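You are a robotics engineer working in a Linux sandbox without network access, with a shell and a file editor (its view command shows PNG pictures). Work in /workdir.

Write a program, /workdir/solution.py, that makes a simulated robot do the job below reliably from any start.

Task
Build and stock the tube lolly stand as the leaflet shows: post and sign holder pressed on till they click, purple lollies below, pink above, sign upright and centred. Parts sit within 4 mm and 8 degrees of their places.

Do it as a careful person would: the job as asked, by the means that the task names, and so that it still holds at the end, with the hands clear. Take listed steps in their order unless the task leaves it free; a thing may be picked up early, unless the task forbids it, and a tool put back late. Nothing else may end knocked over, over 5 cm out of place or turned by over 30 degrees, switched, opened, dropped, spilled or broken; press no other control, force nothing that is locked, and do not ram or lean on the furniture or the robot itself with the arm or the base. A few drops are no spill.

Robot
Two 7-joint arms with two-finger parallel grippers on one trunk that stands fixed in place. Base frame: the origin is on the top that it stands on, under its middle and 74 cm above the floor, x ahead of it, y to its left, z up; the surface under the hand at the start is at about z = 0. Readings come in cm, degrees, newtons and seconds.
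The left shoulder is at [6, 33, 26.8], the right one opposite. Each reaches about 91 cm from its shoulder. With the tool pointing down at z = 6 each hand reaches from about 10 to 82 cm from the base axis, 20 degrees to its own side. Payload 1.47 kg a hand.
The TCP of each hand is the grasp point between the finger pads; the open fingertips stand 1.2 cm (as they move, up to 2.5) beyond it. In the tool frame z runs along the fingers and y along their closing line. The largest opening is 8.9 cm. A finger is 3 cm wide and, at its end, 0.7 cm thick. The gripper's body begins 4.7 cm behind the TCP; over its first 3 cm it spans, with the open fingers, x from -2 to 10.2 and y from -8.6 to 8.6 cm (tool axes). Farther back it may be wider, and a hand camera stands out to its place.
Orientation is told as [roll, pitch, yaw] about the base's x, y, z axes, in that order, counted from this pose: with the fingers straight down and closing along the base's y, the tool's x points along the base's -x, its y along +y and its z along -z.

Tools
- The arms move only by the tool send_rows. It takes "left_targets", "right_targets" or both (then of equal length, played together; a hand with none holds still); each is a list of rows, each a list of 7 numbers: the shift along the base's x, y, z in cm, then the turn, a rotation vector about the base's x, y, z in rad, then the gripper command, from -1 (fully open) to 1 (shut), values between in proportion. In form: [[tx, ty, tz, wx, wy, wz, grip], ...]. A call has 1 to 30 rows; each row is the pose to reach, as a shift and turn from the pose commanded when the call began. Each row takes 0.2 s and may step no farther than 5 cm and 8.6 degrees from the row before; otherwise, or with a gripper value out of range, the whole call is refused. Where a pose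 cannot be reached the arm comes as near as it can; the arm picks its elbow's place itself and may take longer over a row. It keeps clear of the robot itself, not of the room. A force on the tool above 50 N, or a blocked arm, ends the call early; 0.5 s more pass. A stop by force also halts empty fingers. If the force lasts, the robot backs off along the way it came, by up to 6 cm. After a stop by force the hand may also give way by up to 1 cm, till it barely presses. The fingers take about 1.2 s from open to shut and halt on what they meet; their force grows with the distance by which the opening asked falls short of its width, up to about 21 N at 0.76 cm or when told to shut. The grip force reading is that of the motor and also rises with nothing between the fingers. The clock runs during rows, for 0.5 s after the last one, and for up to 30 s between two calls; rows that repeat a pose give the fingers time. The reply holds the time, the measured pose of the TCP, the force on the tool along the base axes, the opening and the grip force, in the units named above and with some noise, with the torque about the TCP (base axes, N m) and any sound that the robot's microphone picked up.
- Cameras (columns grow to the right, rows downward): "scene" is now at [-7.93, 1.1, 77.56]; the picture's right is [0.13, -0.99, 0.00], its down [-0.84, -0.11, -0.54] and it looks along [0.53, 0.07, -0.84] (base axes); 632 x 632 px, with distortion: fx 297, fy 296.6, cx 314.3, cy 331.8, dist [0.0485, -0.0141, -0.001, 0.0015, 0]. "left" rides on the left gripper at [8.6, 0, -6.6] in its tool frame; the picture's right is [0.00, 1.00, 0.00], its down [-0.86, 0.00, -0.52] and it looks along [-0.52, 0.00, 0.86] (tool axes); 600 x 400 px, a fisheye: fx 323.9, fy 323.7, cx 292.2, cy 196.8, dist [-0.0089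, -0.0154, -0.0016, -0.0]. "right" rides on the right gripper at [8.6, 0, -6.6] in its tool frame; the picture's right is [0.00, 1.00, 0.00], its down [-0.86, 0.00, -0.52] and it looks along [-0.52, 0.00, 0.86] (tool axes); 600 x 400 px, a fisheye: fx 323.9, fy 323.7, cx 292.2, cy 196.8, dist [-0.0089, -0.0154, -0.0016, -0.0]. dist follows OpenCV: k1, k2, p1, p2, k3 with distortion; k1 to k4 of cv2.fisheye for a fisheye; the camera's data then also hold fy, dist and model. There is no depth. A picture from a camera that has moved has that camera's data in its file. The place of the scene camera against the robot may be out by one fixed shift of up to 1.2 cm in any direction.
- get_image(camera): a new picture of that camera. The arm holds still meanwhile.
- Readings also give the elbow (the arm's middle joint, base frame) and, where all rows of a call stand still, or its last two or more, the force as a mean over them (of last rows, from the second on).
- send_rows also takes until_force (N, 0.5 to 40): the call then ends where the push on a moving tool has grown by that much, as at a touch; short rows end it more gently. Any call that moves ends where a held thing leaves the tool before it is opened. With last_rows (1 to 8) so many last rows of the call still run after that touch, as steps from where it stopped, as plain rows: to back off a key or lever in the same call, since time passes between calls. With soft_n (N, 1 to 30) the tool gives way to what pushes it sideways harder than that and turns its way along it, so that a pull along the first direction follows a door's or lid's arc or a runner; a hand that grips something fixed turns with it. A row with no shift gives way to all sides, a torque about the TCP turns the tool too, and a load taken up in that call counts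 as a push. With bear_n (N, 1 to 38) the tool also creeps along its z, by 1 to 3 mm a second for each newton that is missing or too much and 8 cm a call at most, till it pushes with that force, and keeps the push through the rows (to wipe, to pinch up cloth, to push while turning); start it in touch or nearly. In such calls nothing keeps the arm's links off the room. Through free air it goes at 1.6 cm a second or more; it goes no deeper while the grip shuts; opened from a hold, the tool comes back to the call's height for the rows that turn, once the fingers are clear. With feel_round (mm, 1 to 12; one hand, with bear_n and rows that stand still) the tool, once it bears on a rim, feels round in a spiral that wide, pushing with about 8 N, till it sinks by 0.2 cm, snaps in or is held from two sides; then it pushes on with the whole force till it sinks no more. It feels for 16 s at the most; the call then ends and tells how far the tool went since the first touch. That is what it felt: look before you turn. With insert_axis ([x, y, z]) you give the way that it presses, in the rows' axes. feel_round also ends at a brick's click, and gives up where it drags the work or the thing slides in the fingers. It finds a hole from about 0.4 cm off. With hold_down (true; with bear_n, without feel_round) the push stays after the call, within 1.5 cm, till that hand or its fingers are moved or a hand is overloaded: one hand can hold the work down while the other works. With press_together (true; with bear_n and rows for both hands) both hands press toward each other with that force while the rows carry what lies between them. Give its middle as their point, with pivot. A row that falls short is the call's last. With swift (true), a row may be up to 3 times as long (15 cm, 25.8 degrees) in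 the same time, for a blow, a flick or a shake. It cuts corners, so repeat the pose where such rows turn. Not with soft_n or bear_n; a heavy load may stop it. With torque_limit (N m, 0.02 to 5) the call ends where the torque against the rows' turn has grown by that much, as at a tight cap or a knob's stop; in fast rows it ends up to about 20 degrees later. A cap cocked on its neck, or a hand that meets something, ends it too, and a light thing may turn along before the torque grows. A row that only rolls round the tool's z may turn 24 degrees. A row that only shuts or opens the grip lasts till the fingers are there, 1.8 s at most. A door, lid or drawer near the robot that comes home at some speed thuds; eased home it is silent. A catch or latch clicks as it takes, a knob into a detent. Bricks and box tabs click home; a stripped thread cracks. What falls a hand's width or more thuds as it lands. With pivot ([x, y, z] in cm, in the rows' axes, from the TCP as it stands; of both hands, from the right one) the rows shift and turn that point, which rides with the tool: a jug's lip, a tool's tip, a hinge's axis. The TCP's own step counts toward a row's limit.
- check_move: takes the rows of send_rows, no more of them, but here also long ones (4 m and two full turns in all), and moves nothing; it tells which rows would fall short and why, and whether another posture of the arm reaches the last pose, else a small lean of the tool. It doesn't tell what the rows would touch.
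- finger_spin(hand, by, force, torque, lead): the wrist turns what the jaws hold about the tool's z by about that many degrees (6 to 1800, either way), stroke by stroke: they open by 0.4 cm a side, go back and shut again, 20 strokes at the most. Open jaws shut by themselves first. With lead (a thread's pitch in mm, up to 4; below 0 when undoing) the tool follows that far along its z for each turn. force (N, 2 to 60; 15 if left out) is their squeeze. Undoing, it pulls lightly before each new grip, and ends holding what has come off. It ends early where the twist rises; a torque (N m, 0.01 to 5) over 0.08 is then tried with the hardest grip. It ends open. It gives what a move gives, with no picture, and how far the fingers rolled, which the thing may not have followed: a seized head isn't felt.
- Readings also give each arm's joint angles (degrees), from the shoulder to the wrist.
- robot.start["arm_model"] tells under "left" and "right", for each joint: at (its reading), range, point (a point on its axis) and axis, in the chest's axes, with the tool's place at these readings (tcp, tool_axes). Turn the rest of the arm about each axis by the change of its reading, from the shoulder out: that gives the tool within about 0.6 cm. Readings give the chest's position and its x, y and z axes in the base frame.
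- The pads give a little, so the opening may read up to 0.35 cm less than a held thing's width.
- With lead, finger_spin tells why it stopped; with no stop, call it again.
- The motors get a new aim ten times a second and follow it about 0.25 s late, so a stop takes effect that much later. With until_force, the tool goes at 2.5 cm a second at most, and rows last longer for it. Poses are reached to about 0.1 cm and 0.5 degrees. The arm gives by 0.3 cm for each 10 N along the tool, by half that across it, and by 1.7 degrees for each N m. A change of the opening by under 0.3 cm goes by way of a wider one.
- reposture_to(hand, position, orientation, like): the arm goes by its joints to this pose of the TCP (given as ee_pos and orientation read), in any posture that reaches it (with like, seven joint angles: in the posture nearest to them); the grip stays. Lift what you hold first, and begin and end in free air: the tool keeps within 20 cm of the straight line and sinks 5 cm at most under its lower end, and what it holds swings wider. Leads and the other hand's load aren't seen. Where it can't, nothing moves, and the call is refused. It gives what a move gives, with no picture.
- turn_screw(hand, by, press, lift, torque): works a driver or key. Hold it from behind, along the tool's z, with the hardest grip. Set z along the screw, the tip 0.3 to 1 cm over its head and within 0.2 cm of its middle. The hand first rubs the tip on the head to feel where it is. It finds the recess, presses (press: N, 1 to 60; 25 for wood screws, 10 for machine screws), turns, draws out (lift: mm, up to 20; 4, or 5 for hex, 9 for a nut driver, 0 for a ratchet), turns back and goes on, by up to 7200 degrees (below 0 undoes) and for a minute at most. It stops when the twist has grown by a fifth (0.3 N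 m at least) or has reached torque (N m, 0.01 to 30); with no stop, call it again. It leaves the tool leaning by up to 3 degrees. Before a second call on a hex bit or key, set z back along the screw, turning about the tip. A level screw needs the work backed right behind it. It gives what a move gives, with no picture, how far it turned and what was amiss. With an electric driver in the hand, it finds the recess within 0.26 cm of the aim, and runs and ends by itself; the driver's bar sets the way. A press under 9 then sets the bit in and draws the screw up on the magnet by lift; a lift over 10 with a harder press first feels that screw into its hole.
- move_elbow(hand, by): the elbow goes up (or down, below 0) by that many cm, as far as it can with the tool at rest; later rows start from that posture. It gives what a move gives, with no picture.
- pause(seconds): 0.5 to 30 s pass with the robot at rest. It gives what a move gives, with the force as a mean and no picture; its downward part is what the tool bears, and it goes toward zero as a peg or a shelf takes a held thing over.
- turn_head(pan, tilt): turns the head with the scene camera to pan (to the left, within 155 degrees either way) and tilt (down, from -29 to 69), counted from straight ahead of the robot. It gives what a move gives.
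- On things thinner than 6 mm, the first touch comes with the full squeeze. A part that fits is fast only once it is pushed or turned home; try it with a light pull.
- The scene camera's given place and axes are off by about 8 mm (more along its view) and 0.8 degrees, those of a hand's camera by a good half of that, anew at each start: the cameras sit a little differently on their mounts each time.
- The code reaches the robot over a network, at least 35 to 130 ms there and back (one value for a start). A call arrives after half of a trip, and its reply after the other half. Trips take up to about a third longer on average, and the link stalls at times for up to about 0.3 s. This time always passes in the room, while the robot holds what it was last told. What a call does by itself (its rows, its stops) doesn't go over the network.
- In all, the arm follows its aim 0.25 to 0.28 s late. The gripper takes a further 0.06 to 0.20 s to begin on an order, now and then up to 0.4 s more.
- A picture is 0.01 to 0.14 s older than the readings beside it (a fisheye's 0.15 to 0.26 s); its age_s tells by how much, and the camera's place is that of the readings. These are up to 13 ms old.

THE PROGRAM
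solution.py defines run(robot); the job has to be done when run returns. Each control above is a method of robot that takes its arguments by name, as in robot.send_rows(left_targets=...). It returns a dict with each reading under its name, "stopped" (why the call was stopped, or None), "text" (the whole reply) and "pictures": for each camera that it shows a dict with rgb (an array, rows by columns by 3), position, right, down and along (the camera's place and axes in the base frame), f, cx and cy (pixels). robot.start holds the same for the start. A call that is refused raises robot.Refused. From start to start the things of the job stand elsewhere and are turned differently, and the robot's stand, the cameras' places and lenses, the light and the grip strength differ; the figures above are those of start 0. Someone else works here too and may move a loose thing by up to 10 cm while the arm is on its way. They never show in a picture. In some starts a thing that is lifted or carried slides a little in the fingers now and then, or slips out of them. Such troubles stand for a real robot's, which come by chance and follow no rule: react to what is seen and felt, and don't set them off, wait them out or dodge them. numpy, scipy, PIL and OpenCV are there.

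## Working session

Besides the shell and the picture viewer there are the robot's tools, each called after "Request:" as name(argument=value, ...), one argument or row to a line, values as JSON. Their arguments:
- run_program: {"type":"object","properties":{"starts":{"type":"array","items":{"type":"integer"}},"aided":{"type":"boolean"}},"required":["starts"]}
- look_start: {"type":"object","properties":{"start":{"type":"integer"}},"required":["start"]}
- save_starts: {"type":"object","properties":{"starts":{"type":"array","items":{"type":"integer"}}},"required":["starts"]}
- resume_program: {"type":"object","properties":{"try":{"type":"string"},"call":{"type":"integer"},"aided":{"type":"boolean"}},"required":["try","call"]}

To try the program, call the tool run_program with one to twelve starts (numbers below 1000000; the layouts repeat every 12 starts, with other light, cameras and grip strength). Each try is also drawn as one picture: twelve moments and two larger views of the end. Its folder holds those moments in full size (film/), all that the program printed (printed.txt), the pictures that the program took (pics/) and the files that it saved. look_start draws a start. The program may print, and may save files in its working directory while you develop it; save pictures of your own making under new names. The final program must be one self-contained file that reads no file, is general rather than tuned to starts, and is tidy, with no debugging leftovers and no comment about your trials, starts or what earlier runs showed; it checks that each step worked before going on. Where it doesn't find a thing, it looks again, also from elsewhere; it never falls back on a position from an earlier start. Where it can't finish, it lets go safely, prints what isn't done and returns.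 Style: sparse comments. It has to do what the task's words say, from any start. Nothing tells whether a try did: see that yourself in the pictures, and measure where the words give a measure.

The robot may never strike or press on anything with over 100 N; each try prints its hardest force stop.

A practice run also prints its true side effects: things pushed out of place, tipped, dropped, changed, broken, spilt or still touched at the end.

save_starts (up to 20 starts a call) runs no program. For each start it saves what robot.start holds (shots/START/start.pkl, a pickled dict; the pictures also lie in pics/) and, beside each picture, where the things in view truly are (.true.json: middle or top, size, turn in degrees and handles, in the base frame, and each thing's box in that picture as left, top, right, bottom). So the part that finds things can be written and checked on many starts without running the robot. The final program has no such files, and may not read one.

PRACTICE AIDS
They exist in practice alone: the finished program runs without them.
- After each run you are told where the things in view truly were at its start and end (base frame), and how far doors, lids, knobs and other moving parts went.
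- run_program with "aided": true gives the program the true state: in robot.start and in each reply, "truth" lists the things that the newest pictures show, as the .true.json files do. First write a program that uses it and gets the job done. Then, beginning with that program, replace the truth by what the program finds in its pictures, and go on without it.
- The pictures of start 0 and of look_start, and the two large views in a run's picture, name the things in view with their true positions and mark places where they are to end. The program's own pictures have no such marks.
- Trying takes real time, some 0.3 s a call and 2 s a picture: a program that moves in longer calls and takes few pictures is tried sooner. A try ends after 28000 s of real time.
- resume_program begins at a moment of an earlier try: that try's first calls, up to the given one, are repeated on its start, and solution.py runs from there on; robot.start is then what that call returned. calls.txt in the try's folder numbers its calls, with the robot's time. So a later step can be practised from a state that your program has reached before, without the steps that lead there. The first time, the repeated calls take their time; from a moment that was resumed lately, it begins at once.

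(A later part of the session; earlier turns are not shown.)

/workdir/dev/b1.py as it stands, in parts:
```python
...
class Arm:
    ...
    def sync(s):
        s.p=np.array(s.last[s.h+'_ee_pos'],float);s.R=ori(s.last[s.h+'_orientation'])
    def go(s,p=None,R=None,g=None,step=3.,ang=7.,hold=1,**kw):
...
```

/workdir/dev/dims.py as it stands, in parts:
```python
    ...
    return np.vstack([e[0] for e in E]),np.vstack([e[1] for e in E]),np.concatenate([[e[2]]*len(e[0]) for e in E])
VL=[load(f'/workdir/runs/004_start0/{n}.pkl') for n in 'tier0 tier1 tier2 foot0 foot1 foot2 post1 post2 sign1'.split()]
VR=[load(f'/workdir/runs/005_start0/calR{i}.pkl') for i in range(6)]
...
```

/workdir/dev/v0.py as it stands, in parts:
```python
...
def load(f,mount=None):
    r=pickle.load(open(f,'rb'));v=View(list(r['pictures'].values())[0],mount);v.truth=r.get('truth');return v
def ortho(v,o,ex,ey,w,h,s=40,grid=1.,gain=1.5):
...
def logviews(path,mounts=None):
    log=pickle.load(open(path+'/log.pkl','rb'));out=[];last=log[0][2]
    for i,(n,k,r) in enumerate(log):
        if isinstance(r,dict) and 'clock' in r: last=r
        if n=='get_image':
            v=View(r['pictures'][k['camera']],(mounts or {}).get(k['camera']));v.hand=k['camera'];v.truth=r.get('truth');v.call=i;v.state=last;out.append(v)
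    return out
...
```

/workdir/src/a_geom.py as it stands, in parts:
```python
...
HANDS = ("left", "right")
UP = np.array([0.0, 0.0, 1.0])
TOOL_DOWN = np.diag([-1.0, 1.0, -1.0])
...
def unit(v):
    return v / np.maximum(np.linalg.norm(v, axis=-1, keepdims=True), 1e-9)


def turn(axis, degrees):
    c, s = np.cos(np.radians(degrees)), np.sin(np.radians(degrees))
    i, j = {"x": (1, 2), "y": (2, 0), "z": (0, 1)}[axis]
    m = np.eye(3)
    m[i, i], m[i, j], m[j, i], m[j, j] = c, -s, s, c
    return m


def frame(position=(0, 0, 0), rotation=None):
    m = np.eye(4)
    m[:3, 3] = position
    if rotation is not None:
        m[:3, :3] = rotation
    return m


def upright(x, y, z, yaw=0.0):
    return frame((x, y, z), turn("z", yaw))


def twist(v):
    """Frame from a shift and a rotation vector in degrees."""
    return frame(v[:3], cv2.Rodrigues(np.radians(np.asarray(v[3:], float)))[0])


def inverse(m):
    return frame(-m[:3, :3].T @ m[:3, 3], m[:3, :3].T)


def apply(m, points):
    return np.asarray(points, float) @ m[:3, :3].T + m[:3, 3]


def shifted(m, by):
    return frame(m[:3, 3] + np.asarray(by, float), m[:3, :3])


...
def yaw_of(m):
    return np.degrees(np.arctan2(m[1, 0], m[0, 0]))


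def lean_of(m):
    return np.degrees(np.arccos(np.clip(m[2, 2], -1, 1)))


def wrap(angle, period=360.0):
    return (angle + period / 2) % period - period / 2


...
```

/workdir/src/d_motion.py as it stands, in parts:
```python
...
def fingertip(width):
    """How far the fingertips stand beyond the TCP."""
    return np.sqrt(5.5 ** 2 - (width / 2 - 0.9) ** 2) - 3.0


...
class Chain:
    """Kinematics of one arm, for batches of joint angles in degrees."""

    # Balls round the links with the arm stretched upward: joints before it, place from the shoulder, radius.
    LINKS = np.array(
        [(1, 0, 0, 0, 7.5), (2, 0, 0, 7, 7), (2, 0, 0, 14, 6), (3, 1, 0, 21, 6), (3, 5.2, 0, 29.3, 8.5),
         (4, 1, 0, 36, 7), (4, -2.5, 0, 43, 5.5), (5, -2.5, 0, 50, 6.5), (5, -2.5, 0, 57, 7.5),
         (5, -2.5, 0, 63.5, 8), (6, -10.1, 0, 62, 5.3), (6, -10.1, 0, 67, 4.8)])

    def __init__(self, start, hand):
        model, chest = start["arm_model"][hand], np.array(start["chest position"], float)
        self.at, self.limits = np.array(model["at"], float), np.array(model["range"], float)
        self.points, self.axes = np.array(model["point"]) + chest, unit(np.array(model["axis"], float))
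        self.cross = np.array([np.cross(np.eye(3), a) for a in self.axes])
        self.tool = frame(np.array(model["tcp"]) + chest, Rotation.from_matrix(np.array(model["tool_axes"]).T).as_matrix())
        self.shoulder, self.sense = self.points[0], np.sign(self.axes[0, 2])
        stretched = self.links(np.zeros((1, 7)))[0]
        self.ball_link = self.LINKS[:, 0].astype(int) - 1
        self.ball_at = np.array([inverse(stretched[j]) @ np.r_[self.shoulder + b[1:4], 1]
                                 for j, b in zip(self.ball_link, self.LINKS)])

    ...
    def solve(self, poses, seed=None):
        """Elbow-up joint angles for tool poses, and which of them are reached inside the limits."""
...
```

View /workdir/pics/a.png

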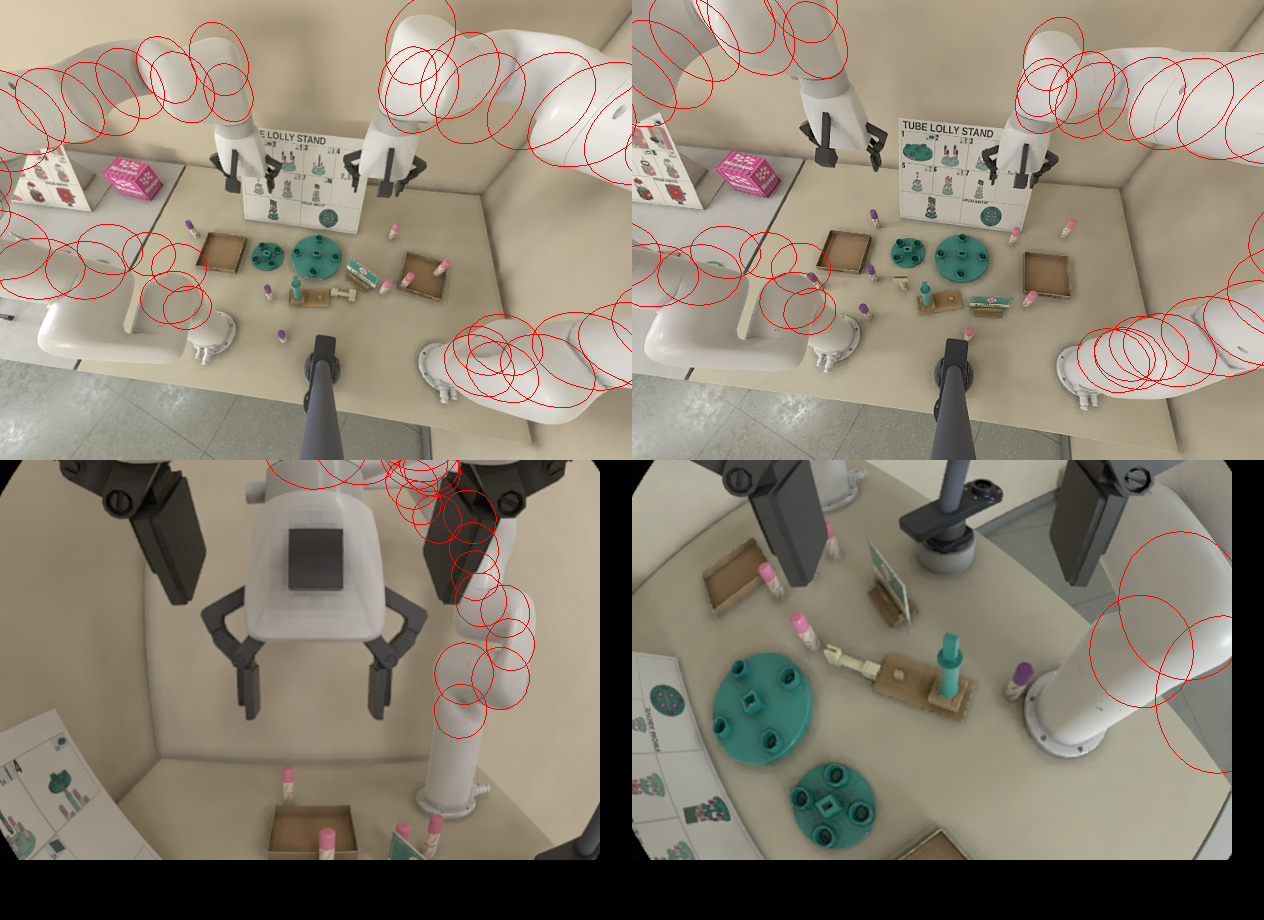

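```bash
cd /workdir; cat > src/a2_solid.py <<'E'

def axes_along(z, towards_x=(1.0, 0.013, 0.007)):
    z = unit(np.asarray(z, float))
    y = unit(np.cross(z, towards_x))
    return np.column_stack([np.cross(y, z), y, z])


class Solid:
    """A box, or a cylinder about its own z."""

    def __init__(self, pose, half, round_=False, paint=None, bevel=0.0):
        self.pose, self.back = pose, inverse(pose)
        self.half, self.round, self.paint, self.bevel = np.array(half, float), round_, paint, bevel

    def moved(self, m):
        return Solid(m @ self.pose, self.half, self.round, self.paint, self.bevel)

    def distance(self, points):
        p = np.abs(apply(self.back, points))
        if self.round:
            d = np.stack([np.hypot(p[..., 0], p[..., 1]) - self.half[0], p[..., 2] - self.half[2]], -1)
        else:
            d = p - self.half
        return np.linalg.norm(np.maximum(d, 0), axis=-1) + np.minimum(d.max(-1), 0)

    def hit(self, eye, rays, slack=0.0):
        """Range at which rays meet the solid (inf where they miss), and the normal there."""
        o, d = apply(self.back, eye), rays @ self.pose[:3, :3]
        d = np.where(np.abs(d) < 1e-9, 1e-9, d)
        half = self.half + slack
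        a, b = (-half - o) / d, (half - o) / d
        near = np.minimum(a, b)
        enter, leave = near.max(-1), np.maximum(a, b).min(-1)
        normal = -np.sign(d) * (near == enter[..., None])
        if self.round:
            dd = (d[..., :2] ** 2).sum(-1)
            mid = -(d[..., :2] @ o[:2]) / dd
            chord = mid ** 2 - (o[:2] @ o[:2] - half[0] ** 2) / dd
            root = np.sqrt(np.maximum(chord, 0))
            side = mid - root > enter
            enter, leave = np.maximum(enter, mid - root), np.where(chord > 0, np.minimum(leave, mid + root), -1)
            normal = np.where(side[..., None], unit((o + enter[..., None] * d) * (1, 1, 0)), normal)
        return np.where((enter < leave) & (leave > 0), enter, np.inf), normal @ self.pose[:3, :3].T

    def edges(self, eye, spacing):
        """Points and tangents along the edges and the outline, and the points as bevels leave them."""
        lines, points, tangents, pulls = [], [], [], []
        if self.round:
            radius, height = self.half[0], self.half[2]
            n = max(16, int(2 * np.pi * radius / spacing))
            angle = np.arange(n) * 2 * np.pi / n
            out = np.c_[np.cos(angle), np.sin(angle), 0 * angle]
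            for end in (-1, 1):
                points.append(radius * out + end * height * UP)
                tangents.append(np.cross(UP, out))
                pulls.append(-self.bevel * (out + UP) * (end > 0))
            o = apply(self.back, eye)
            if np.hypot(o[0], o[1]) > radius:
                spread = np.arccos(radius / np.hypot(o[0], o[1]))
                for a in np.arctan2(o[1], o[0]) + np.array([-spread, spread]):
                    lines.append((radius * np.array([np.cos(a), np.sin(a), 0]), 2))
        else:
            for axis, signs in itertools.product(range(3), itertools.product((-1, 1), repeat=2)):
                lines.append((np.insert(signs, axis, 0) * self.half, axis))
        for middle, axis in lines:
            reach = self.half[axis] - 0.12
            if reach > 0.05:
                steps = np.linspace(-reach, reach, 2 + int(2 * reach / spacing))
                tangents.append(np.tile(np.eye(3)[axis], (len(steps), 1)))
                points.append(middle + steps[:, None] * tangents[-1])
                pulls.append(0 * points[-1])
        points = np.vstack(points)
        return (apply(self.pose, points), np.vstack(tangents) @ self.pose[:3, :3].T,
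                apply(self.pose, points + np.vstack(pulls)))


def box(length, width, bottom, top, paint=None, x=0.0, y=0.0):
    return Solid(frame((x, y, (bottom + top) / 2)), (length / 2, width / 2, (top - bottom) / 2), False, paint)


def cylinder(radius, bottom, top, paint=None, x=0.0, y=0.0, bevel=0.0):
    return Solid(frame((x, y, (bottom + top) / 2)), (radius, radius, (top - bottom) / 2), True, paint, bevel)


def rod(a, b, radius):
    a, b = np.asarray(a, float), np.asarray(b, float)
    return Solid(frame((a + b) / 2, axes_along(b - a)), (radius, radius, np.linalg.norm(b - a) / 2), True)


def distance_to(solids, points):
    return np.min([s.distance(points) for s in solids], 0)


def first_hit(solids, eye, rays):
    """Index of the solid that each ray meets first (-1 for none), its range and the normal there."""
    index, nearest, normals = np.full(len(rays), -1), np.full(len(rays), np.inf), np.zeros_like(rays)
    for i, solid in enumerate(solids):
        reach, normal = solid.hit(eye, rays)
        nearer = reach < nearest
        index[nearer], nearest[nearer], normals[nearer] = i, reach[nearer], normal[nearer]
    return index, nearest, normals

E
cat > src/b_parts.py <<'E'

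# ---------------------------------------------------------------- the things

FOOT_CUPS = [6.6 * turn("z", a)[:2, 0] for a in (0, 90, 180, 270)]
TIER_CUPS = [4.1 * turn("z", a)[:2, 0] for a in (45, 135, 225, 315)]


def cups(places, bottom, top):
    return [s for x, y in places
            for s in (cylinder(1.41, bottom, top, "teal", x, y), cylinder(1.2, top, top + 0.004, "hole", x, y))]


def lolly(colour):
    return [cylinder(1.06, 4.95, 8.0, colour, bevel=0.07), cylinder(1.05, 0.0, 4.95, "white")]


def leaflet():
    board = Solid(frame((7.0, 0, 13.3), turn("y", 27.8)), (0.15, 21, 15), False, "paper")
    return [board]


SHAPES = {
    "foot": [cylinder(8.5, 0, 1.8, "teal"), box(2.64, 2.23, 1.8, 3.8, "teal"), box(1.68, 1.18, 3.8, 3.804, "hole")]
    + cups(FOOT_CUPS, 1.8, 3.2),
    "tier": [cylinder(5.66, 0, 0.4, "teal"), box(2.46, 2.05, 0.4, 2.4, "teal"), box(1.34, 0.88, 2.4, 2.404, "hole")]
    + cups(TIER_CUPS, 0.4, 1.8),
    "post": [box(1.6, 1.1, 0, 1.8, "teal"), cylinder(1.2, 1.8, 2.7, "teal"), cylinder(1.03, 2.7, 10.4, "teal"),
             cylinder(1.3, 10.4, 10.7, "teal"), box(1.25, 0.83, 10.7, 14.65, "teal")],
    "holder": [box(2.0, 1.6, 0, 2.0, "cream"), box(1.2, 0.9, 2.0, 6.0, "cream"), box(4.0, 1.6, 6.0, 7.8, "cream")],
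    "sign": [box(11, 0.3, 0, 9, "teal")],
    "purple": lolly("purple"),
    "pink": lolly("pink"),
    "leaflet": leaflet(),
    "tray": [box(13.5, 14, 0, 0.4, "wood")]
    + [box(13.5, 0.3, 0.4, 2.2, "wood", y=y) for y in (-6.85, 6.85)]
    + [box(0.3, 13.4, 0.4, 2.2, "wood", x=x) for x in (-6.6, 6.6)],
    "block": [box(13, 6, 0, 0.8, "wood"), box(3.6, 3.2, 0.8, 2.6, "wood", x=-3.5), box(1.2, 0.8, 0.8, 2.3, "wood", x=3.5)],
    "rest": [box(8, 5, 0, 0.6, "wood"), box(8, 2.0, 0.6, 2.0, "wood")],
}


class Part:
    def __init__(self, kind, pose):
        self.kind, self.pose = kind, pose

    def solids(self, pose=None):
        return [s.moved(self.pose if pose is None else pose) for s in SHAPES[self.kind]]


TRUNK = [cylinder(4.8, 0, 5.5), cylinder(3.6, 5.5, 9), box(17.5, 5.4, 8.6, 11, x=-1.9),
         rod((-1, 0, 10), (-13, 0, 70), 2.0), box(14, 16, 66, 86, x=-10)]


def finger_solids(tool, width):
    tip, half = fingertip(width), width / 2
    return [s.moved(tool) for side in (-1, 1) for s in (
        box(3.1, 0.7, tip - 4.3, tip, y=side * (half + 0.35)),
        box(2.0, 0.6, tip - 4.3, tip - 1.0, y=side * (half + 1.0)),
        box(2.8, 2.0, tip - 5.6, tip - 3.7, y=side * (half + 1.0)),
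        box(2.8, 5.0, -6.5, tip - 4.9, y=side * (half + 2.5)))]

E
cat > src/c_vision.py <<'E'

# ---------------------------------------------------------------- pictures

def ramp(x, low, high):
    return np.clip((x - low) / (high - low), 0, 1)


def sample(image, uv):
    flat = np.asarray(uv, np.float32).reshape(-1, uv.shape[-2], 2)
    return cv2.remap(image, flat, None, cv2.INTER_LINEAR, borderMode=cv2.BORDER_CONSTANT)


class Camera:
    """What a run learns about one hand camera: the error of its mount and the table's colour in it."""

    def __init__(self):
        self.mount, self.tints = np.eye(4), []


class View:
    """A fisheye picture with its camera's place."""

    def __init__(self, picture, camera, screens):
        axes = np.array([picture[k] for k in ("right", "down", "along")], float).T
        self.told = frame(picture["position"], Rotation.from_matrix(axes).as_matrix())
        self.focal, self.centre = np.array([picture["f"], picture["fy"]]), np.array([picture["cx"], picture["cy"]])
        self.lens, self.camera, self.screens = [float(k) for k in picture["dist"][:4]], camera, screens
        self.rgb = np.asarray(picture["rgb"])[..., :3]
        self.size = np.array(self.rgb.shape[1::-1])
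        self.cache = {}

    @property
    def pose(self):
        return self.told @ self.camera.mount

    def bend(self, angle):
        a, k = np.minimum(angle, 1.3) ** 2, self.lens
        return 1 + a * (k[0] + a * (k[1] + a * (k[2] + a * k[3])))

    def pixels(self, local):
        radius = np.hypot(local[..., 0], local[..., 1]) + 1e-6
        angle = np.arctan2(radius, local[..., 2])
        scale = (angle * self.bend(angle) / radius)[..., None]
        return local[..., :2] * scale * self.focal.astype(local.dtype) + self.centre.astype(local.dtype)

    def project(self, points):
        return self.pixels(apply(inverse(self.pose), points))

    def rays(self, uv):
        m = (np.asarray(uv, float) - self.centre) / self.focal
        angle = bent = np.linalg.norm(m, axis=-1) + 1e-9
        for _ in range(5):
            angle = bent / self.bend(angle)
        return np.concatenate([m * (np.sin(angle) / bent)[..., None], np.cos(angle)[..., None]], -1) @ self.pose[:3, :3].T

    def shows(self, uv, border=4):
        return ((uv > border) & (uv < self.size - 1 - border)).all(-1) & (np.linalg.norm(uv - self.centre, axis=-1) < 315)

    def kept(self, name, make):
        if name not in self.cache:
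            self.cache[name] = make()
        return self.cache[name]

    def sharp(self):
        return self.kept("sharp", lambda: cv2.GaussianBlur(self.rgb.astype(np.float32), (0, 0), 0.7))

    def raw_tint(self):
        """Log of red over green, of blue over green, and of green."""
        c = np.log(cv2.GaussianBlur(self.rgb.astype(np.float32), (0, 0), 1.0) + 4)
        return np.dstack([c[..., 0] - c[..., 1], c[..., 2] - c[..., 1], c[..., 1]])

    def learn_table(self):
        grid = np.mgrid[0:60:2, -44:56:2, 0:1].reshape(3, -1).T
        uv = self.project(grid)
        self.camera.tints.append(np.median(sample(self.raw_tint(), uv[self.shows(uv)])[0], 0))

    def colour(self, paint):
        """How much each pixel looks like that paint, from 0 to 1."""
        def make():
            tint = self.kept("tint", lambda: self.raw_tint() - np.median(self.camera.tints, 0))
            red, blue, light = tint[..., 0], tint[..., 1], tint[..., 2]
            lit = ramp(light, -2.4, -1.9)
            if paint == "teal":
                return ramp(-red, 0.12, 0.4) * ramp(-np.abs(blue - 0.03), -0.4, -0.25) * lit
            if paint in ("purple", "pink"):
                hue = np.degrees(np.arctan2(blue, red))
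                fit = ramp(hue, 41, 48) * ramp(-hue, -95, -80) if paint == "purple" else ramp(-hue, -47, -40) * ramp(hue, 10, 20)
                return fit * ramp(np.hypot(red, blue), 0.22, 0.5) * lit
            if paint == "wood":
                return ramp(red, 0.08, 0.16) * ramp(-blue, 0.06, 0.14) * ramp(-red, -0.6, -0.45) * lit
            if paint == "paper":
                return ramp(blue - red, 0.05, 0.11) * lit
            if paint == "white":
                return np.maximum(ramp(blue + red, 0.03, 0.1) * ramp(blue, -0.04, 0.0), 0.3) * lit
            plain = ((np.abs(red) < 0.09) & (np.abs(blue) < 0.12) & (light > -1)).astype(np.float32)
            yellow = cv2.GaussianBlur(-blue - red, (0, 0), 1.0)
            yellow -= cv2.blur(yellow * plain, (81, 81)) / (cv2.blur(plain, (81, 81)) + 0.05)
            return ramp(yellow, 0.025, 0.08) * ramp(-np.abs(red - 0.02), -0.15, -0.09) * ramp(-blue, 0.01, 0.05) * ramp(light, -1.3, -1)
        return self.kept(paint, lambda: make().astype(np.float32))

    def open_pixels(self):
        """1 where neither the fingers nor the robot's columns are in the picture."""
        def make():
            uv = np.mgrid[0:self.size[1]:4, 0:self.size[0]:4][::-1].transpose(1, 2, 0) + 1.5
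            rays, free = self.rays(uv), self.shows(uv, 0)
            for solid in self.screens:
                free &= np.isinf(solid.hit(self.pose[:3, 3], rays, 0.25)[0])
            return cv2.resize(free.astype(np.float32), tuple(self.size))
        return self.kept("open", make)


# ---------------------------------------------------------------- fitting shapes to edges

class Edges:
    """The edges that a part should show in a view, and where the picture has them."""

    def __init__(self, view, kind, pose, reach, others=()):
        self.view, eye = view, view.pose[:3, 3]
        own = [s.moved(pose) for s in SHAPES[kind]]
        away = np.linalg.norm(pose[:3, 3] - eye)
        spacing = max(away / 70, 0.02 * max(s.half.max() for s in own))
        points, tangents, bevelled = (np.vstack(a) for a in zip(*(s.edges(eye, spacing) for s in own)))
        inside = view.shows(view.project(points), reach + 3)
        points, tangents, bevelled = points[inside], tangents[inside], bevelled[inside]
        ranges, sight = np.linalg.norm(points - eye, axis=1), unit(points - eye)
        across = unit(np.cross(tangents, sight))

        # What lies just to either side of each edge tells whether it shows, and how.
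        near = [s for s in others if s.distance(eye) < away + 15 and np.isfinite(s.hit(eye, sight, 0.2)[0]).any()]
        solids = own + near
        paints = np.array([s.paint or "" for s in solids] + [""])
        sides = [first_hit(solids, eye, unit(points + k * 0.05 * across - eye)) for k in (-1, 1)]
        mine = [(i >= 0) & (i < len(own)) for i, _, _ in sides]
        paint = [paints[i] for i, _, _ in sides]
        shade = [np.where(p == "hole", -2, n[:, 2]) for p, (_, _, n) in zip(paint, sides)]
        paint = [np.where(p == "hole", "teal", p) for p in paint]
        seen = np.minimum(sides[0][1], sides[1][1]) > ranges - 0.35
        seen &= np.minimum(*(np.abs(r - ranges) for _, r, _ in sides)) < 0.6
        for screen in view.screens:
            seen &= screen.hit(eye, sight, 0.08 + reach * 0.01)[0] > ranges - 0.05
        outline = paint[0] != paint[1]
        crease = ~outline & np.isin(paint[0], ("teal", "cream")) & (np.abs(shade[0] - shade[1]) > 0.45)
        flip = np.where(outline, ~mine[0] | (mine[1] & (paint[0] == "white")), shade[1] > shade[0])
        keep = seen & (mine[0] | mine[1]) & (outline | crease) & (np.abs((tangents * sight).sum(1)) < 0.97)

        points, across = bevelled[keep], (across * np.where(flip, -1, 1)[:, None])[keep]
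        self.local, self.outline = apply(inverse(pose), points), outline[keep]
        self.expected = view.project(points)
        along = unit(view.project(points + 0.01 * tangents[keep]) - self.expected)
        self.normal = along[:, ::-1] * (1, -1)
        self.normal *= np.sign(((view.project(points + 0.01 * across) - self.expected) * self.normal).sum(1))[:, None]
        self.weight, self.found = np.zeros(len(points)), self.expected
        if len(points):
            self.search(np.where(flip, paint[1], paint[0])[keep], reach)

    def search(self, paints, reach):
        step = 0.5 if reach < 8 else 1.0
        offsets = np.arange(-reach - 2, reach + 2.01, step)
        uv = self.expected[:, None] + offsets[:, None] * self.normal[:, None]
        along = self.normal[:, None, ::-1] * (1, -1)
        rgb = sum(sample(self.view.sharp(), uv + k * along) for k in (-1, 0, 1)) / 3
        slope = np.gradient(rgb, step, axis=1) / (rgb.mean((1, 2), keepdims=True) + 10)
        strength = np.where(self.outline[:, None], np.linalg.norm(slope, axis=2) / 1.7, -slope.mean(2))
        gate = np.ones_like(strength)
        for paint in set(paints):
            rows = paints == paint
            image = self.view.colour(paint)
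            inner, outer = (sample(image, uv[rows] + k * self.normal[rows, None]) for k in (-2.5, 2.5))
            floor = 0.15 if paint in ("cream", "white") else 0.0
            gate[rows] = np.maximum(np.where(self.outline[rows, None], inner - 0.8 * outer, inner), floor)
        merit = np.sqrt(np.clip(strength, 0, 0.25)) * gate * np.exp(-0.7 * (offsets / reach) ** 2)
        peak = (strength[:, 1:-1] >= strength[:, :-2]) & (strength[:, 1:-1] > strength[:, 2:])
        merit = merit[:, 1:-1] * peak * (np.abs(offsets[1:-1]) <= reach)
        i, j = np.arange(len(merit)), merit.argmax(1) + 1
        a, b, c = strength[i, j - 1], strength[i, j], strength[i, j + 1]
        offset = offsets[j] + step * np.clip((a - c) / (2 * (a - 2 * b + c) - 1e-9), -0.5, 0.5)
        self.found = self.expected + offset[:, None] * self.normal
        self.weight = ramp(b, 0.012, 0.05) * ramp(gate[i, j], 0.05, 0.5) * (merit.max(1) > 0)

    def misfit(self, pose, eye):
        uv = self.view.pixels(apply(inverse(eye) @ pose, self.local))
        return ((uv - self.found) * self.normal).sum(1)


class Fit:
    """Robust least squares of edge misfits. `scene(x)` lists (view, camera pose, kind, part pose)."""

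    def __init__(self, scene, spread, reaches, others=(), on_round=None):
        spread = np.append(spread, 0.4)  # the last unknown is by how many pixels blur swells an outline
        x = np.zeros(len(spread))
        for reach in reaches:
            if on_round:
                on_round(x[:-1])
            edges = [Edges(view, kind, pose, reach, others) for view, _, kind, pose in scene(x[:-1])]
            trust = np.concatenate([e.weight for e in edges])
            outline = np.concatenate([e.outline for e in edges])

            def misfit(y):
                return np.concatenate([e.misfit(pose, eye) for e, (_, eye, _, pose) in zip(edges, scene(y[:-1]))]) + y[-1] * outline

            r = misfit(x)
            jac = np.column_stack([(misfit(x + 1e-3 * d) - r) / 1e-3 for d in np.eye(len(x))])
            start, noise = x.copy(), max(1.0, reach / 2.5)
            for soft in np.geomspace(reach, max(0.5, reach / 5), 5):
                w = trust / (1 + ((r + jac @ (x - start)) / soft) ** 2) / noise ** 2
                info = jac.T @ (jac * w[:, None]) + np.diag(spread ** -2.0)
                x = start - np.linalg.solve(info, jac.T @ (w * r) + start / spread ** 2)
        agree = trust * np.exp(-0.5 * (misfit(x) / 1.0) ** 2)
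        cuts = np.cumsum([len(e.weight) for e in edges])[:-1]
        self.x, self.error = x[:-1], np.sqrt(np.diag(np.linalg.inv(info)))[:-1]
        self.count, self.agreeing = len(agree), agree.sum()
        self.support = self.agreeing / max(self.count, 25)
        self.each = [a.sum() / max(len(a), 15) for a in np.split(agree, cuts)]
        self.edges = edges


def middle_of(kind):
    return SHAPES[kind][0].pose[:3, 3] if kind in ("purple", "pink", "leaflet") else \
        np.mean([s.pose[:3, 3] for s in SHAPES[kind]], 0) * UP


def fit_part(views, kind, pose, spread, reaches, others=(), axes=None):
    """Refine a pose. `spread` is the doubt about shifts (cm) and turns (degrees) along `axes`, by default the base's."""
    about = frame(apply(pose, middle_of(kind)), axes)
    spread = np.array(spread, float)
    free, rest, eyes = spread > 0, inverse(about) @ pose, [v.pose for v in views]

    def place(x):
        full = np.zeros(6)
        full[free] = x
        return about @ twist(full) @ rest

    def scene(x):
        placed = place(x)
        return [(view, eye, kind, placed) for view, eye in zip(views, eyes)]

    fit = Fit(scene, spread[free], reaches, others)
    fit.pose = place(fit.x)
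    return fit


def views_of(views, point, most=6):
    """The views that show a point best."""
    def clear(view):
        uv = view.project(point)
        return view.shows(uv, 15) and sample(view.open_pixels(), uv[None])[0, 0] > 0.5
    return sorted(filter(clear, views), key=lambda v: np.linalg.norm(v.pose[:3, 3] - point))[:most]


# ---------------------------------------------------------------- finding things

class Votes:
    """For each half-centimetre cell over the table, the share of the views that see a paint there."""

    CELL = 0.5
    CORNER = np.array([-10.0, -66.0, 0.25])
    SIZE = (168, 280, 34)

    def __init__(self, views, paints):
        cells = np.indices(self.SIZE, np.float32).reshape(3, self.SIZE[0], -1).transpose(1, 2, 0)
        cells = cells * np.float32(self.CELL) + self.CORNER.astype(np.float32)
        votes = {p: np.zeros(cells.shape[:2], np.float32) for p in paints}
        voters = {p: np.full(cells.shape[:2], 0.7, np.float32) for p in paints}
        for view in views:
            back = inverse(view.pose).astype(np.float32)
            uv = view.pixels(cells @ back[:3, :3].T + back[:3, 3])
            for p in paints:
                near_fingers = ramp(view.raw_tint()[..., 2] - np.median(view.camera.tints, 0)[2], -1.6, -1.2)
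                vote = view.colour(p) * np.maximum(view.open_pixels(), near_fingers * (p not in ("paper", "cream")))
                votes[p] += sample(vote, uv)
                voters[p] += sample(np.maximum(vote, view.open_pixels()), uv)
        self.share = {p: (votes[p] / voters[p]).reshape(self.SIZE) for p in paints}

    def erase(self, part, margin=0.7):
        for solid in part.solids():
            if solid.paint in self.share:
                span = np.abs(solid.pose[:3, :3]) @ solid.half + margin
                low, high = (np.clip((solid.pose[:3, 3] + k * span - self.CORNER) / self.CELL + (k > 0), 0, self.SIZE).astype(int)
                             for k in (-1, 1))
                cells = np.indices(high - low).reshape(3, -1).T + low
                self.share[solid.paint][tuple(cells[solid.distance(cells * self.CELL + self.CORNER) < margin].T)] = 0

    def guesses(self, kind, rests, most, apart=2.0):
        """Likely poses: each rest, slid over the table, is scored by its paint inside less its paint around."""
        paint = SHAPES[kind][0].paint
        share = self.share[paint]
        inside, around = probes(kind)
        anchor = inside[np.linalg.norm(inside - inside.mean(0) - 0.3 * UP, axis=1).argmin()]
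        found = []
        for rest in rests:
            origin = apply(rest, anchor)
            level = int(np.clip(round((origin[2] - self.CORNER[2]) / self.CELL), 0, self.SIZE[2] - 1))
            seeds = np.argwhere(share[:, :, level] > 0.25)
            score = np.zeros(len(seeds))
            for points, sign in ((inside, 1), (around, -1)):
                cells = np.round((apply(rest, points) - (origin[0], origin[1], self.CORNER[2])) / self.CELL).astype(int)
                cells = cells[(cells[:, 2] >= 0) & (cells[:, 2] < self.SIZE[2])]
                i, j = (np.clip(seeds[:, None, k] + cells[:, k], 0, self.SIZE[k] - 1) for k in (0, 1))
                score += sign * share[i, j, cells[:, 2]].mean(1)
            for k in np.argsort(-score)[:40 * most]:
                found.append((score[k], seeds[k] * self.CELL + self.CORNER[:2] - origin[:2], rest))
        chosen = []
        for score, shift, rest in sorted(found, key=lambda f: -f[0])[:3000]:
            pose = shifted(rest, (*shift, 0))
            ends = apply(pose, inside[[0, -1]])
            if score > 0.08 and all(np.abs(ends - other).max() > apart for _, _, other in chosen):
                chosen.append((score, pose, ends))
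                if len(chosen) == most:
                    break
        return [c[:2] for c in chosen]


def probes(kind, count=90):
    """Points inside a part's main paint, and points a little outside it."""
    solids = [s for s in SHAPES[kind] if s.paint == SHAPES[kind][0].paint]
    span = np.array([s.pose[:3, 3] + k * (np.abs(s.pose[:3, :3]) @ s.half + 2) for s in solids for k in (-1, 1)])
    points = np.random.default_rng(0).uniform(span.min(0), span.max(0), (30000, 3))
    away = distance_to(solids, points)
    inside, around = points[away < 0][:count], points[(away > 0.9) & (away < 1.8)]
    if kind in ("foot", "tier", "tray", "block", "rest"):
        inside, around = points[(away < 0) & (points[:, 2] < 1.8)][:count], around[(around[:, 2] > 0) & (around[:, 2] < 1)]
    elif kind in ("sign", "leaflet"):
        across = np.argmin(solids[0].half)
        around = around[np.abs(apply(solids[0].back, around)[:, across]) < 0.5]
    return inside[np.argsort(inside[:, 2])], around[:count]


def rests(kind, fallen=False):
    """The ways a part may stand or lie on the table."""
    def turned(rest, period, step):
        return [upright(0, 0, 0, yaw) @ rest for yaw in np.arange(0, period, step)]

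    def lying(height, roll=0, slope=0):
        return frame((0, 0, height), turn("y", 90 + slope) @ turn("z", roll))

    if kind in ("purple", "pink"):
        return [frame((0, 0, z)) for z in (0.2, 1.8)] + ([lying(z) for z in (1.1, 2.9)] if fallen else [])
    if kind == "post":
        return [frame((0, 0, 0.8))] + (turned(lying(1.3), 360, 10) + turned(lying(2.6), 360, 10) if fallen else [])
    if kind == "holder":
        poses = turned(frame((0, 0, 0.3)), 180, 20)
        for rest in (lying(0.9, 90), lying(1.7, 90, 8), lying(1.0, 0, -8), lying(2.0, 0, 0)):
            poses += turned(rest, 360, 12)
        return poses
    if kind == "sign":
        return turned(frame((0, 0, 0.6)), 180, 6)
    if kind == "leaflet":
        return [upright(0, 0, 0, yaw) for yaw in range(-15, 16, 3)]
    return turned(np.eye(4), {"tray": 90, "block": 360, "rest": 180}.get(kind, 1), 10)

E
python3 - <<'E'
import re
s=open('/workdir/src/d_motion.py').read()
a=s.index('    # Balls round the links');b=s.index('    def __init__(self, start, hand)')
s=s[:a]+'''    # Balls round the right arm's links when it points straight up: link, place from the shoulder, radius.
    LINKS = np.array(
        [(1, 0, 0, 0, 5.5), (2, 0, 7, 0, 5.3), (2, 0, 8, 6, 4.7), (2, 0, 6.5, 12, 4.9), (2, 0, 1.5, 14, 5),
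         (2, 0, 0, 19, 4.8), (3, 2, 0, 24, 5), (3, 5.2, 0, 29.3, 5.5), (4, 5.2, -7, 29.3, 5.2), (4, 2, -8, 35, 4.5),
         (4, -1, -6.5, 40, 4.7), (4, -2.5, -1.5, 42, 4.8), (4, -2.5, 0, 47, 4.5), (5, -2.5, 0, 52, 4.5),
         (5, -2.5, 3, 57, 4.6), (5, -2.5, 5.5, 63.5, 4.6), (6, -2.5, -1, 63.5, 4.8), (6, -10.1, 0, 62, 4.8),
         (6, -10.1, 0, 67, 4.5)])

'''+s[b:]
s=s.replace("np.r_[self.shoulder + b[1:4], 1]","np.r_[self.shoulder + b[1:4] * (1, self.sense, 1), 1]")
open('/workdir/src/d_motion.py','w').write(s)
E
cat > dev/lib.py <<'E'
import glob,pickle,time,os
for _f in sorted(glob.glob('/workdir/src/*.py'),key=lambda f:f.replace('a_','a0')): exec(compile(open(_f).read(),_f,'exec'))
np.set_printoptions(precision=2,suppress=True,linewidth=170)
def tool_of(st,h): return frame(st[h+'_ee_pos'],Rotation.from_euler('xyz',st[h+'_orientation'],degrees=True).as_matrix()@TOOL_DOWN)
COLS=[cylinder(5,0,31,None,6,y) for y in (-33,33)]
def logviews(path,cams=None,learn=True):
    log=pickle.load(open('/workdir/runs/'+path+'/log.pkl','rb'));out=[];last=log[0][2]
    cams=cams or {h:Camera() for h in HANDS}
    for i,(n,k,r) in enumerate(log):
        if isinstance(r,dict) and 'clock' in r: last=r
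        if n=='get_image':
            h=k['camera'];T=tool_of(last,h)
            v=View(r['pictures'][h],cams[h],finger_solids(T,last[h+'_width'])+COLS+TRUNK);v.hand=h;v.truth=r.get('truth');v.call=i;v.state=last;v.tool=T;out.append(v)
            if learn and len(out)<=13: v.learn_table()
    return out
KN={'foot':'weighted stand foot','tier':'upper tier','sign':'stand sign','post':'stand post','holder':'sign holder','purple':'purple tube lolly','pink':'pink tube lolly','leaflet':'leaflet','tray':'lolly tray','block':'parts block','rest':'sign rest'}
HT={'foot':1.9,'tier':1.2,'sign':4.5,'post':7.35,'holder':3.9,'purple':4,'pink':4,'tray':1.1,'block':1.3,'rest':1}
def centre(kind,pose): return apply(pose,(9.65,0,13.3) if kind=='leaflet' else (0,0,HT[kind]))
def truths(V,kind):
    T={}
    for v in V:
        for t in v.truth or []:
            if KN[kind] in t['name']: T[tuple(t['centre'])]=t
    return list(T.values())
def err(V,kind,pose):
    c=centre(kind,pose);T=truths(V,kind)
    if not T: return None
    t=min(T,key=lambda t:np.linalg.norm(c-t['centre']))
    return np.r_[c-t['centre'],0 if kind in('purple','pink') else wrap(yaw_of(pose)-t['yaw']+(90 if kind=='leaflet' else 0),90 if kind=='tray' else 180),lean_of(pose)-t['tilt']]
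def bgr(v,gain=1.4): return np.ascontiguousarray((255*(v.rgb[...,::-1]/255.)**(1/gain)).astype(np.uint8))
def tile(ims,cols,out):
    H=max(i.shape[0] for i in ims);W=max(i.shape[1] for i in ims)
    ims=[np.pad(i,((0,H-i.shape[0]),(0,W-i.shape[1]),(0,0))) for i in ims]
    while len(ims)%cols: ims.append(ims[0]*0)
    cv2.imwrite('/workdir/pics/'+out,np.vstack([np.hstack(ims[i:i+cols]) for i in range(0,len(ims),cols)]))
def draw(v,kind,pose,others=(),size=380,pad=12,gain=1.4,marks=True):
    e=Edges(v,kind,pose,2,others);pts=e.expected if len(e.expected) else v.project(pose[:3,3])[None]
    c=(pts.max(0)+pts.min(0))/2;r=(pts.max(0)-pts.min(0)).max()/2+pad;s=size/(2*r)
    M=np.array([[-s,0,size/2+s*c[0]],[0,-s,size/2+s*c[1]]]);im=cv2.warpAffine(bgr(v,gain),M,(size,size),flags=cv2.INTER_CUBIC)
    if marks:
      for p,f,w,o in zip(e.expected,e.found,e.weight,e.outline):
        P=lambda p:tuple(int(x) for x in np.round((M@np.r_[p,1])*16))
        cv2.circle(im,P(p),20,((0,255,0) if o else (255,255,0)) if w>.3 else (0,0,255),-1,cv2.LINE_AA,4)
        if w>.3: cv2.line(im,P(p),P(f),(255,0,255),1,cv2.LINE_AA,4)
    return im
def ortho(v,o,ex,ey,w,h,s=40,grid=1.,gain=1.5):
    a=np.arange(w[0]*s,w[1]*s)/s;b=np.arange(h[1]*s,h[0]*s,-1)/s
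    P=np.array(o,float)+a[None,:,None]*np.array(ex,float)+b[:,None,None]*np.array(ey,float)
    uv=v.project(P).astype(np.float32);im=cv2.remap(bgr(v,gain),uv[...,0],uv[...,1],cv2.INTER_CUBIC);ov=im.copy()
    for x in np.arange(np.ceil(w[0]/grid)*grid,w[1],grid):
        u=int(round((x-w[0])*s));cv2.line(ov,(u,0),(u,im.shape[0]),(255,0,0),1);[cv2.putText(i,'%g'%x,(u+1,10),0,.35,(0,255,255)) for i in (im,ov)]
    for y in np.arange(np.ceil(h[0]/grid)*grid,h[1],grid):
        u=int(round((h[1]-y)*s));cv2.line(ov,(0,u),(im.shape[1],u),(255,0,0),1);[cv2.putText(i,'%g'%y,(0,u-1),0,.35,(0,255,255)) for i in (im,ov)]
    return cv2.addWeighted(im,.75,ov,.25,0)
E
cat > /tmp/t.py <<'E'
exec(open('/workdir/dev/lib.py').read())
for s in (0,1,7,9):
    V=logviews(f'006_start{s}');t=time.time()
    print(s,np.std(V[0].camera.tints,0))
    vo=Votes(V,['teal','purple','pink','wood','cream','paper']);print('votes',time.time()-t)
    for kind,n in (('foot',1),('tier',1),('post',1),('sign',1),('leaflet',1),('purple',4),('pink',4),('tray',2),('block',1),('rest',1),('holder',1)):
        t=time.time();G=vo.guesses(kind,rests(kind),n+1)
        print('  ',kind,'%.1fs'%(time.time()-t),' '.join('%.2f%s'%(sc,str(err(V,kind,p)[:4].round(1)).replace('  ',' ')) for sc,p in G))
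        for sc,p in G[:n]: vo.erase(Part(kind,p))
E
python3 /tmp/t.py
```

```text
0 [0.   0.01 0.1 ]
votes 7.340845346450806
   foot 0.1s 0.80[ -0.2  0.4  0. -82. ] 0.51[ -0.2  2.9  0. -82. ]
   tier 0.0s 0.77[ -0.1  0.3  0. -46. ] 0.48[ 0.4 -2.2  0. -46. ]
   post 0.0s 0.59[ 0.1  1.1 -0. -72. ] 0.25[ 14.1 -16.4 -0. -72. ]
   sign 0.4s 0.35[17.6 7.8 0. 80. ] 0.35[14.1 26.4 0. 74. ]
   leaflet 0.6s 0.73[-0.2 0.  0.  0. ] 0.64[-0.9 1.3 0. -6. ]
   purple 0.0s 0.58[-0.2 0.5 0.2 0. ] 0.55[0.1 0.8 0.2 0. ] 0.53[0.1 0.5 0.2 0. ] 0.51[0.2 0.3 0.2 0. ] 0.20[-1.2 -2.5 1.8 0. ]
   pink 0.0s 0.58[0.3 0.6 0.2 0. ] 0.57[-0.1 0.6 0.2 0. ] 0.52[0.2 0.5 0.2 0. ] 0.49[0.2 0.2 0.2 0. ] 0.33[20.9 86.1 0.2 0. ]
   tray 0.1s 0.74[-0.3 0.4 0.  0. ] 0.71[-0.3 -0.1 0.  0. ] 0.68[ -0.5  0.5  0. -10. ]
   block 0.2s 0.48[ 0.2 0.3 0. -2. ] 0.44[ 0.5 0.5 0. -2. ]
   rest 0.1s 0.46[ 1.7 1.2 0. -2. ] 0.43[ 1.  1.7 0. 18. ]
   holder 0.5s 0.49[ 0.  0.4 0.3 -8. ] 0.47[ 0.2  0.9  0.3 -88. ]
1 [0.01 0.01 0.04]
votes 5.509893417358398
   foot 0.0s 0.81[ 0.3  0.4  0. -90. ] 0.47[ -0.2 -2.1  0. -90. ]
   tier 0.1s 0.85[ 0.3  0.2  0. -82. ] 0.54[ 0.3 -2.3  0. -82. ]
   post 0.1s 0.62[ 0.2 0.3 -0. 83. ] 0.25[12.7 2.3 -0. 83. ]
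   sign 0.4s 0.39[ 4.8 31.9  0. -57. ] 0.38[ 5.1 32.2  0. -63. ]
   leaflet 0.7s 0.71[ 0.3 0.1 0. -2. ] 0.67[-0.1 -0.7 0.  4. ]
   purple 0.0s 0.65[-0.  0.2 0.2 0. ] 0.61[0.1 0.1 0.2 0. ] 0.60[0.6 0.5 0.2 0. ] 0.59[0.5 0.2 0.2 0. ] 0.18[ 1.1 -2.4 1.8 0. ]
   pink 0.0s 0.67[ 0.1 0.4 -0.2 0. ] 0.65[-0.1 0.5 -0.2 0. ] 0.61[0.2 0.2 0.2 0. ] 0.55[0.4 0.1 0.2 0. ] 0.25[0.4 3. 1.4 0. ]
   tray 0.1s 0.72[0.2 0.4 0. 0. ] 0.66[ -0.  0.5  0. -10. ] 0.59[ 0.4 -0.  0.  2. ]
   block 0.3s 0.60[ 14.3 -31.6  0.  63. ] 0.59[0.3 0.3 0. 3. ]
   rest 0.1s 0.64[-7. 13.6 0. 23. ] 0.61[-8.1 13.7 0. 43. ]
   holder 0.6s 0.48[ 0.7 -0.3 0.7 88. ] 0.45[ 0.2 0.8 0.1 -2. ]
7 [0.   0.01 0.07]
votes 5.739448070526123
   foot 0.1s 0.77[-0.4 -0.1 0.  3. ] 0.46[-0.9 2.4 0.  3. ]
   tier 0.1s 0.87[-0.1 -0.4 0.  3. ] 0.49[-0.1 -2.9 0.  3. ]
   post 0.0s 0.51[-0.3 -0.1 -0. 60. ] 0.29[ 35.7 -23.6 -0.  60. ]
   sign 0.4s 0.40[ 24.3 18.9  0. -82. ] 0.39[ 24.1 18.7  0. -88. ]
   leaflet 0.7s 0.64[-1.3 2.4 0. -6. ] 0.61[-1.6 -0.9 0.  0. ]
   purple 0.0s 0.66[-0.5 -0.5 0.2 0. ] 0.60[-0.1 -0.4 0.2 0. ] 0.57[-0.2 -0.2 0.2 0. ] 0.55[-0.3 0.1 -0.2 0. ] 0.27[2. 0.5 1.8 0. ]
   pink 0.0s 0.63[-0.  0.1 0.2 0. ] 0.59[-0.3 -0.4 0.2 0. ] 0.59[-0. -0.4 0.2 0. ] 0.59[0.1 0. 0.2 0. ] 0.31[25.2 72.6 0.2 0. ]
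   tray 0.1s 0.66[-0.3 -0.6 0.  0. ] 0.63[-0.1 -0.  0.  1. ] 0.62[ -0.  -0.5  0. -10. ]
   block 0.2s 0.61[-0.4 -0.5 0.  0. ] 0.56[-0.3 -0.5 0.  0. ]
   rest 0.1s 0.66[ 1. -0.5 0. -2. ] 0.56[ 0.6 -0.7  0. -32. ]
   holder 0.4s 0.34[ 0.3 -0.7 0.3 -2. ] 0.33[-0.4 -0.3 -0.2 -2. ]
9 [0.   0.01 0.11]
votes 6.149672508239746
   foot 0.1s 0.81[ -0.5 -0.3  0. -90. ] 0.48[ -1.  2.2  0. -90. ]
   tier 0.0s 0.76[-0.7 -0.1 0. 59. ] 0.53[ 0.3 -2.6 0. 59. ]
   post 0.0s 0.56[ -1.  -0.2 -0. -90. ] 0.37[ -6.5 -5.7 -0. -90. ]
   sign 0.4s 0.41[ 0.3 32.1 0. 40. ] 0.36[ 2.1 31.7  0. -62. ]
   leaflet 0.5s 0.64[-1.  1.3 0. -4. ] 0.58[-0.9 3.2 0. -7. ]
   purple 0.0s 0.54[-0.6 0.  0.2 0. ] 0.54[-0.3 0.7 0.2 0. ] 0.48[-0.5 0.2 0.2 0. ] 0.46[-0.7 0.3 0.2 0. ] 0.19[18.2 25.7 0.2 0. ]
   pink 0.0s 0.63[-0.7 -0.3 0.2 0. ] 0.53[-0.3 -1. -0.2 0. ] 0.50[-0.2 -0.1 0.2 0. ] 0.40[-0.3 -0.6 0.2 0. ] 0.32[27.8 72.7 1.8 0. ]
   tray 0.1s 0.68[-0.3 -0.1 0.  0. ] 0.65[ -0.5  0.5  0. -10. ] 0.63[-0.1 -0.5 0.  0. ]
   block 0.3s 0.60[ 23.8 -32.  0.  60. ] 0.59[ 24.7 -38.  0. -30. ]
   rest 0.1s 0.64[ 20.4 -26.  0. -44. ] 0.59[ 20.9 -26.6  0. -64. ]
   holder 0.3s 0.41[-0.3 -0.2 0.3 17. ] 0.37[ -0.5 -0.2  0.3 -83. ]
```

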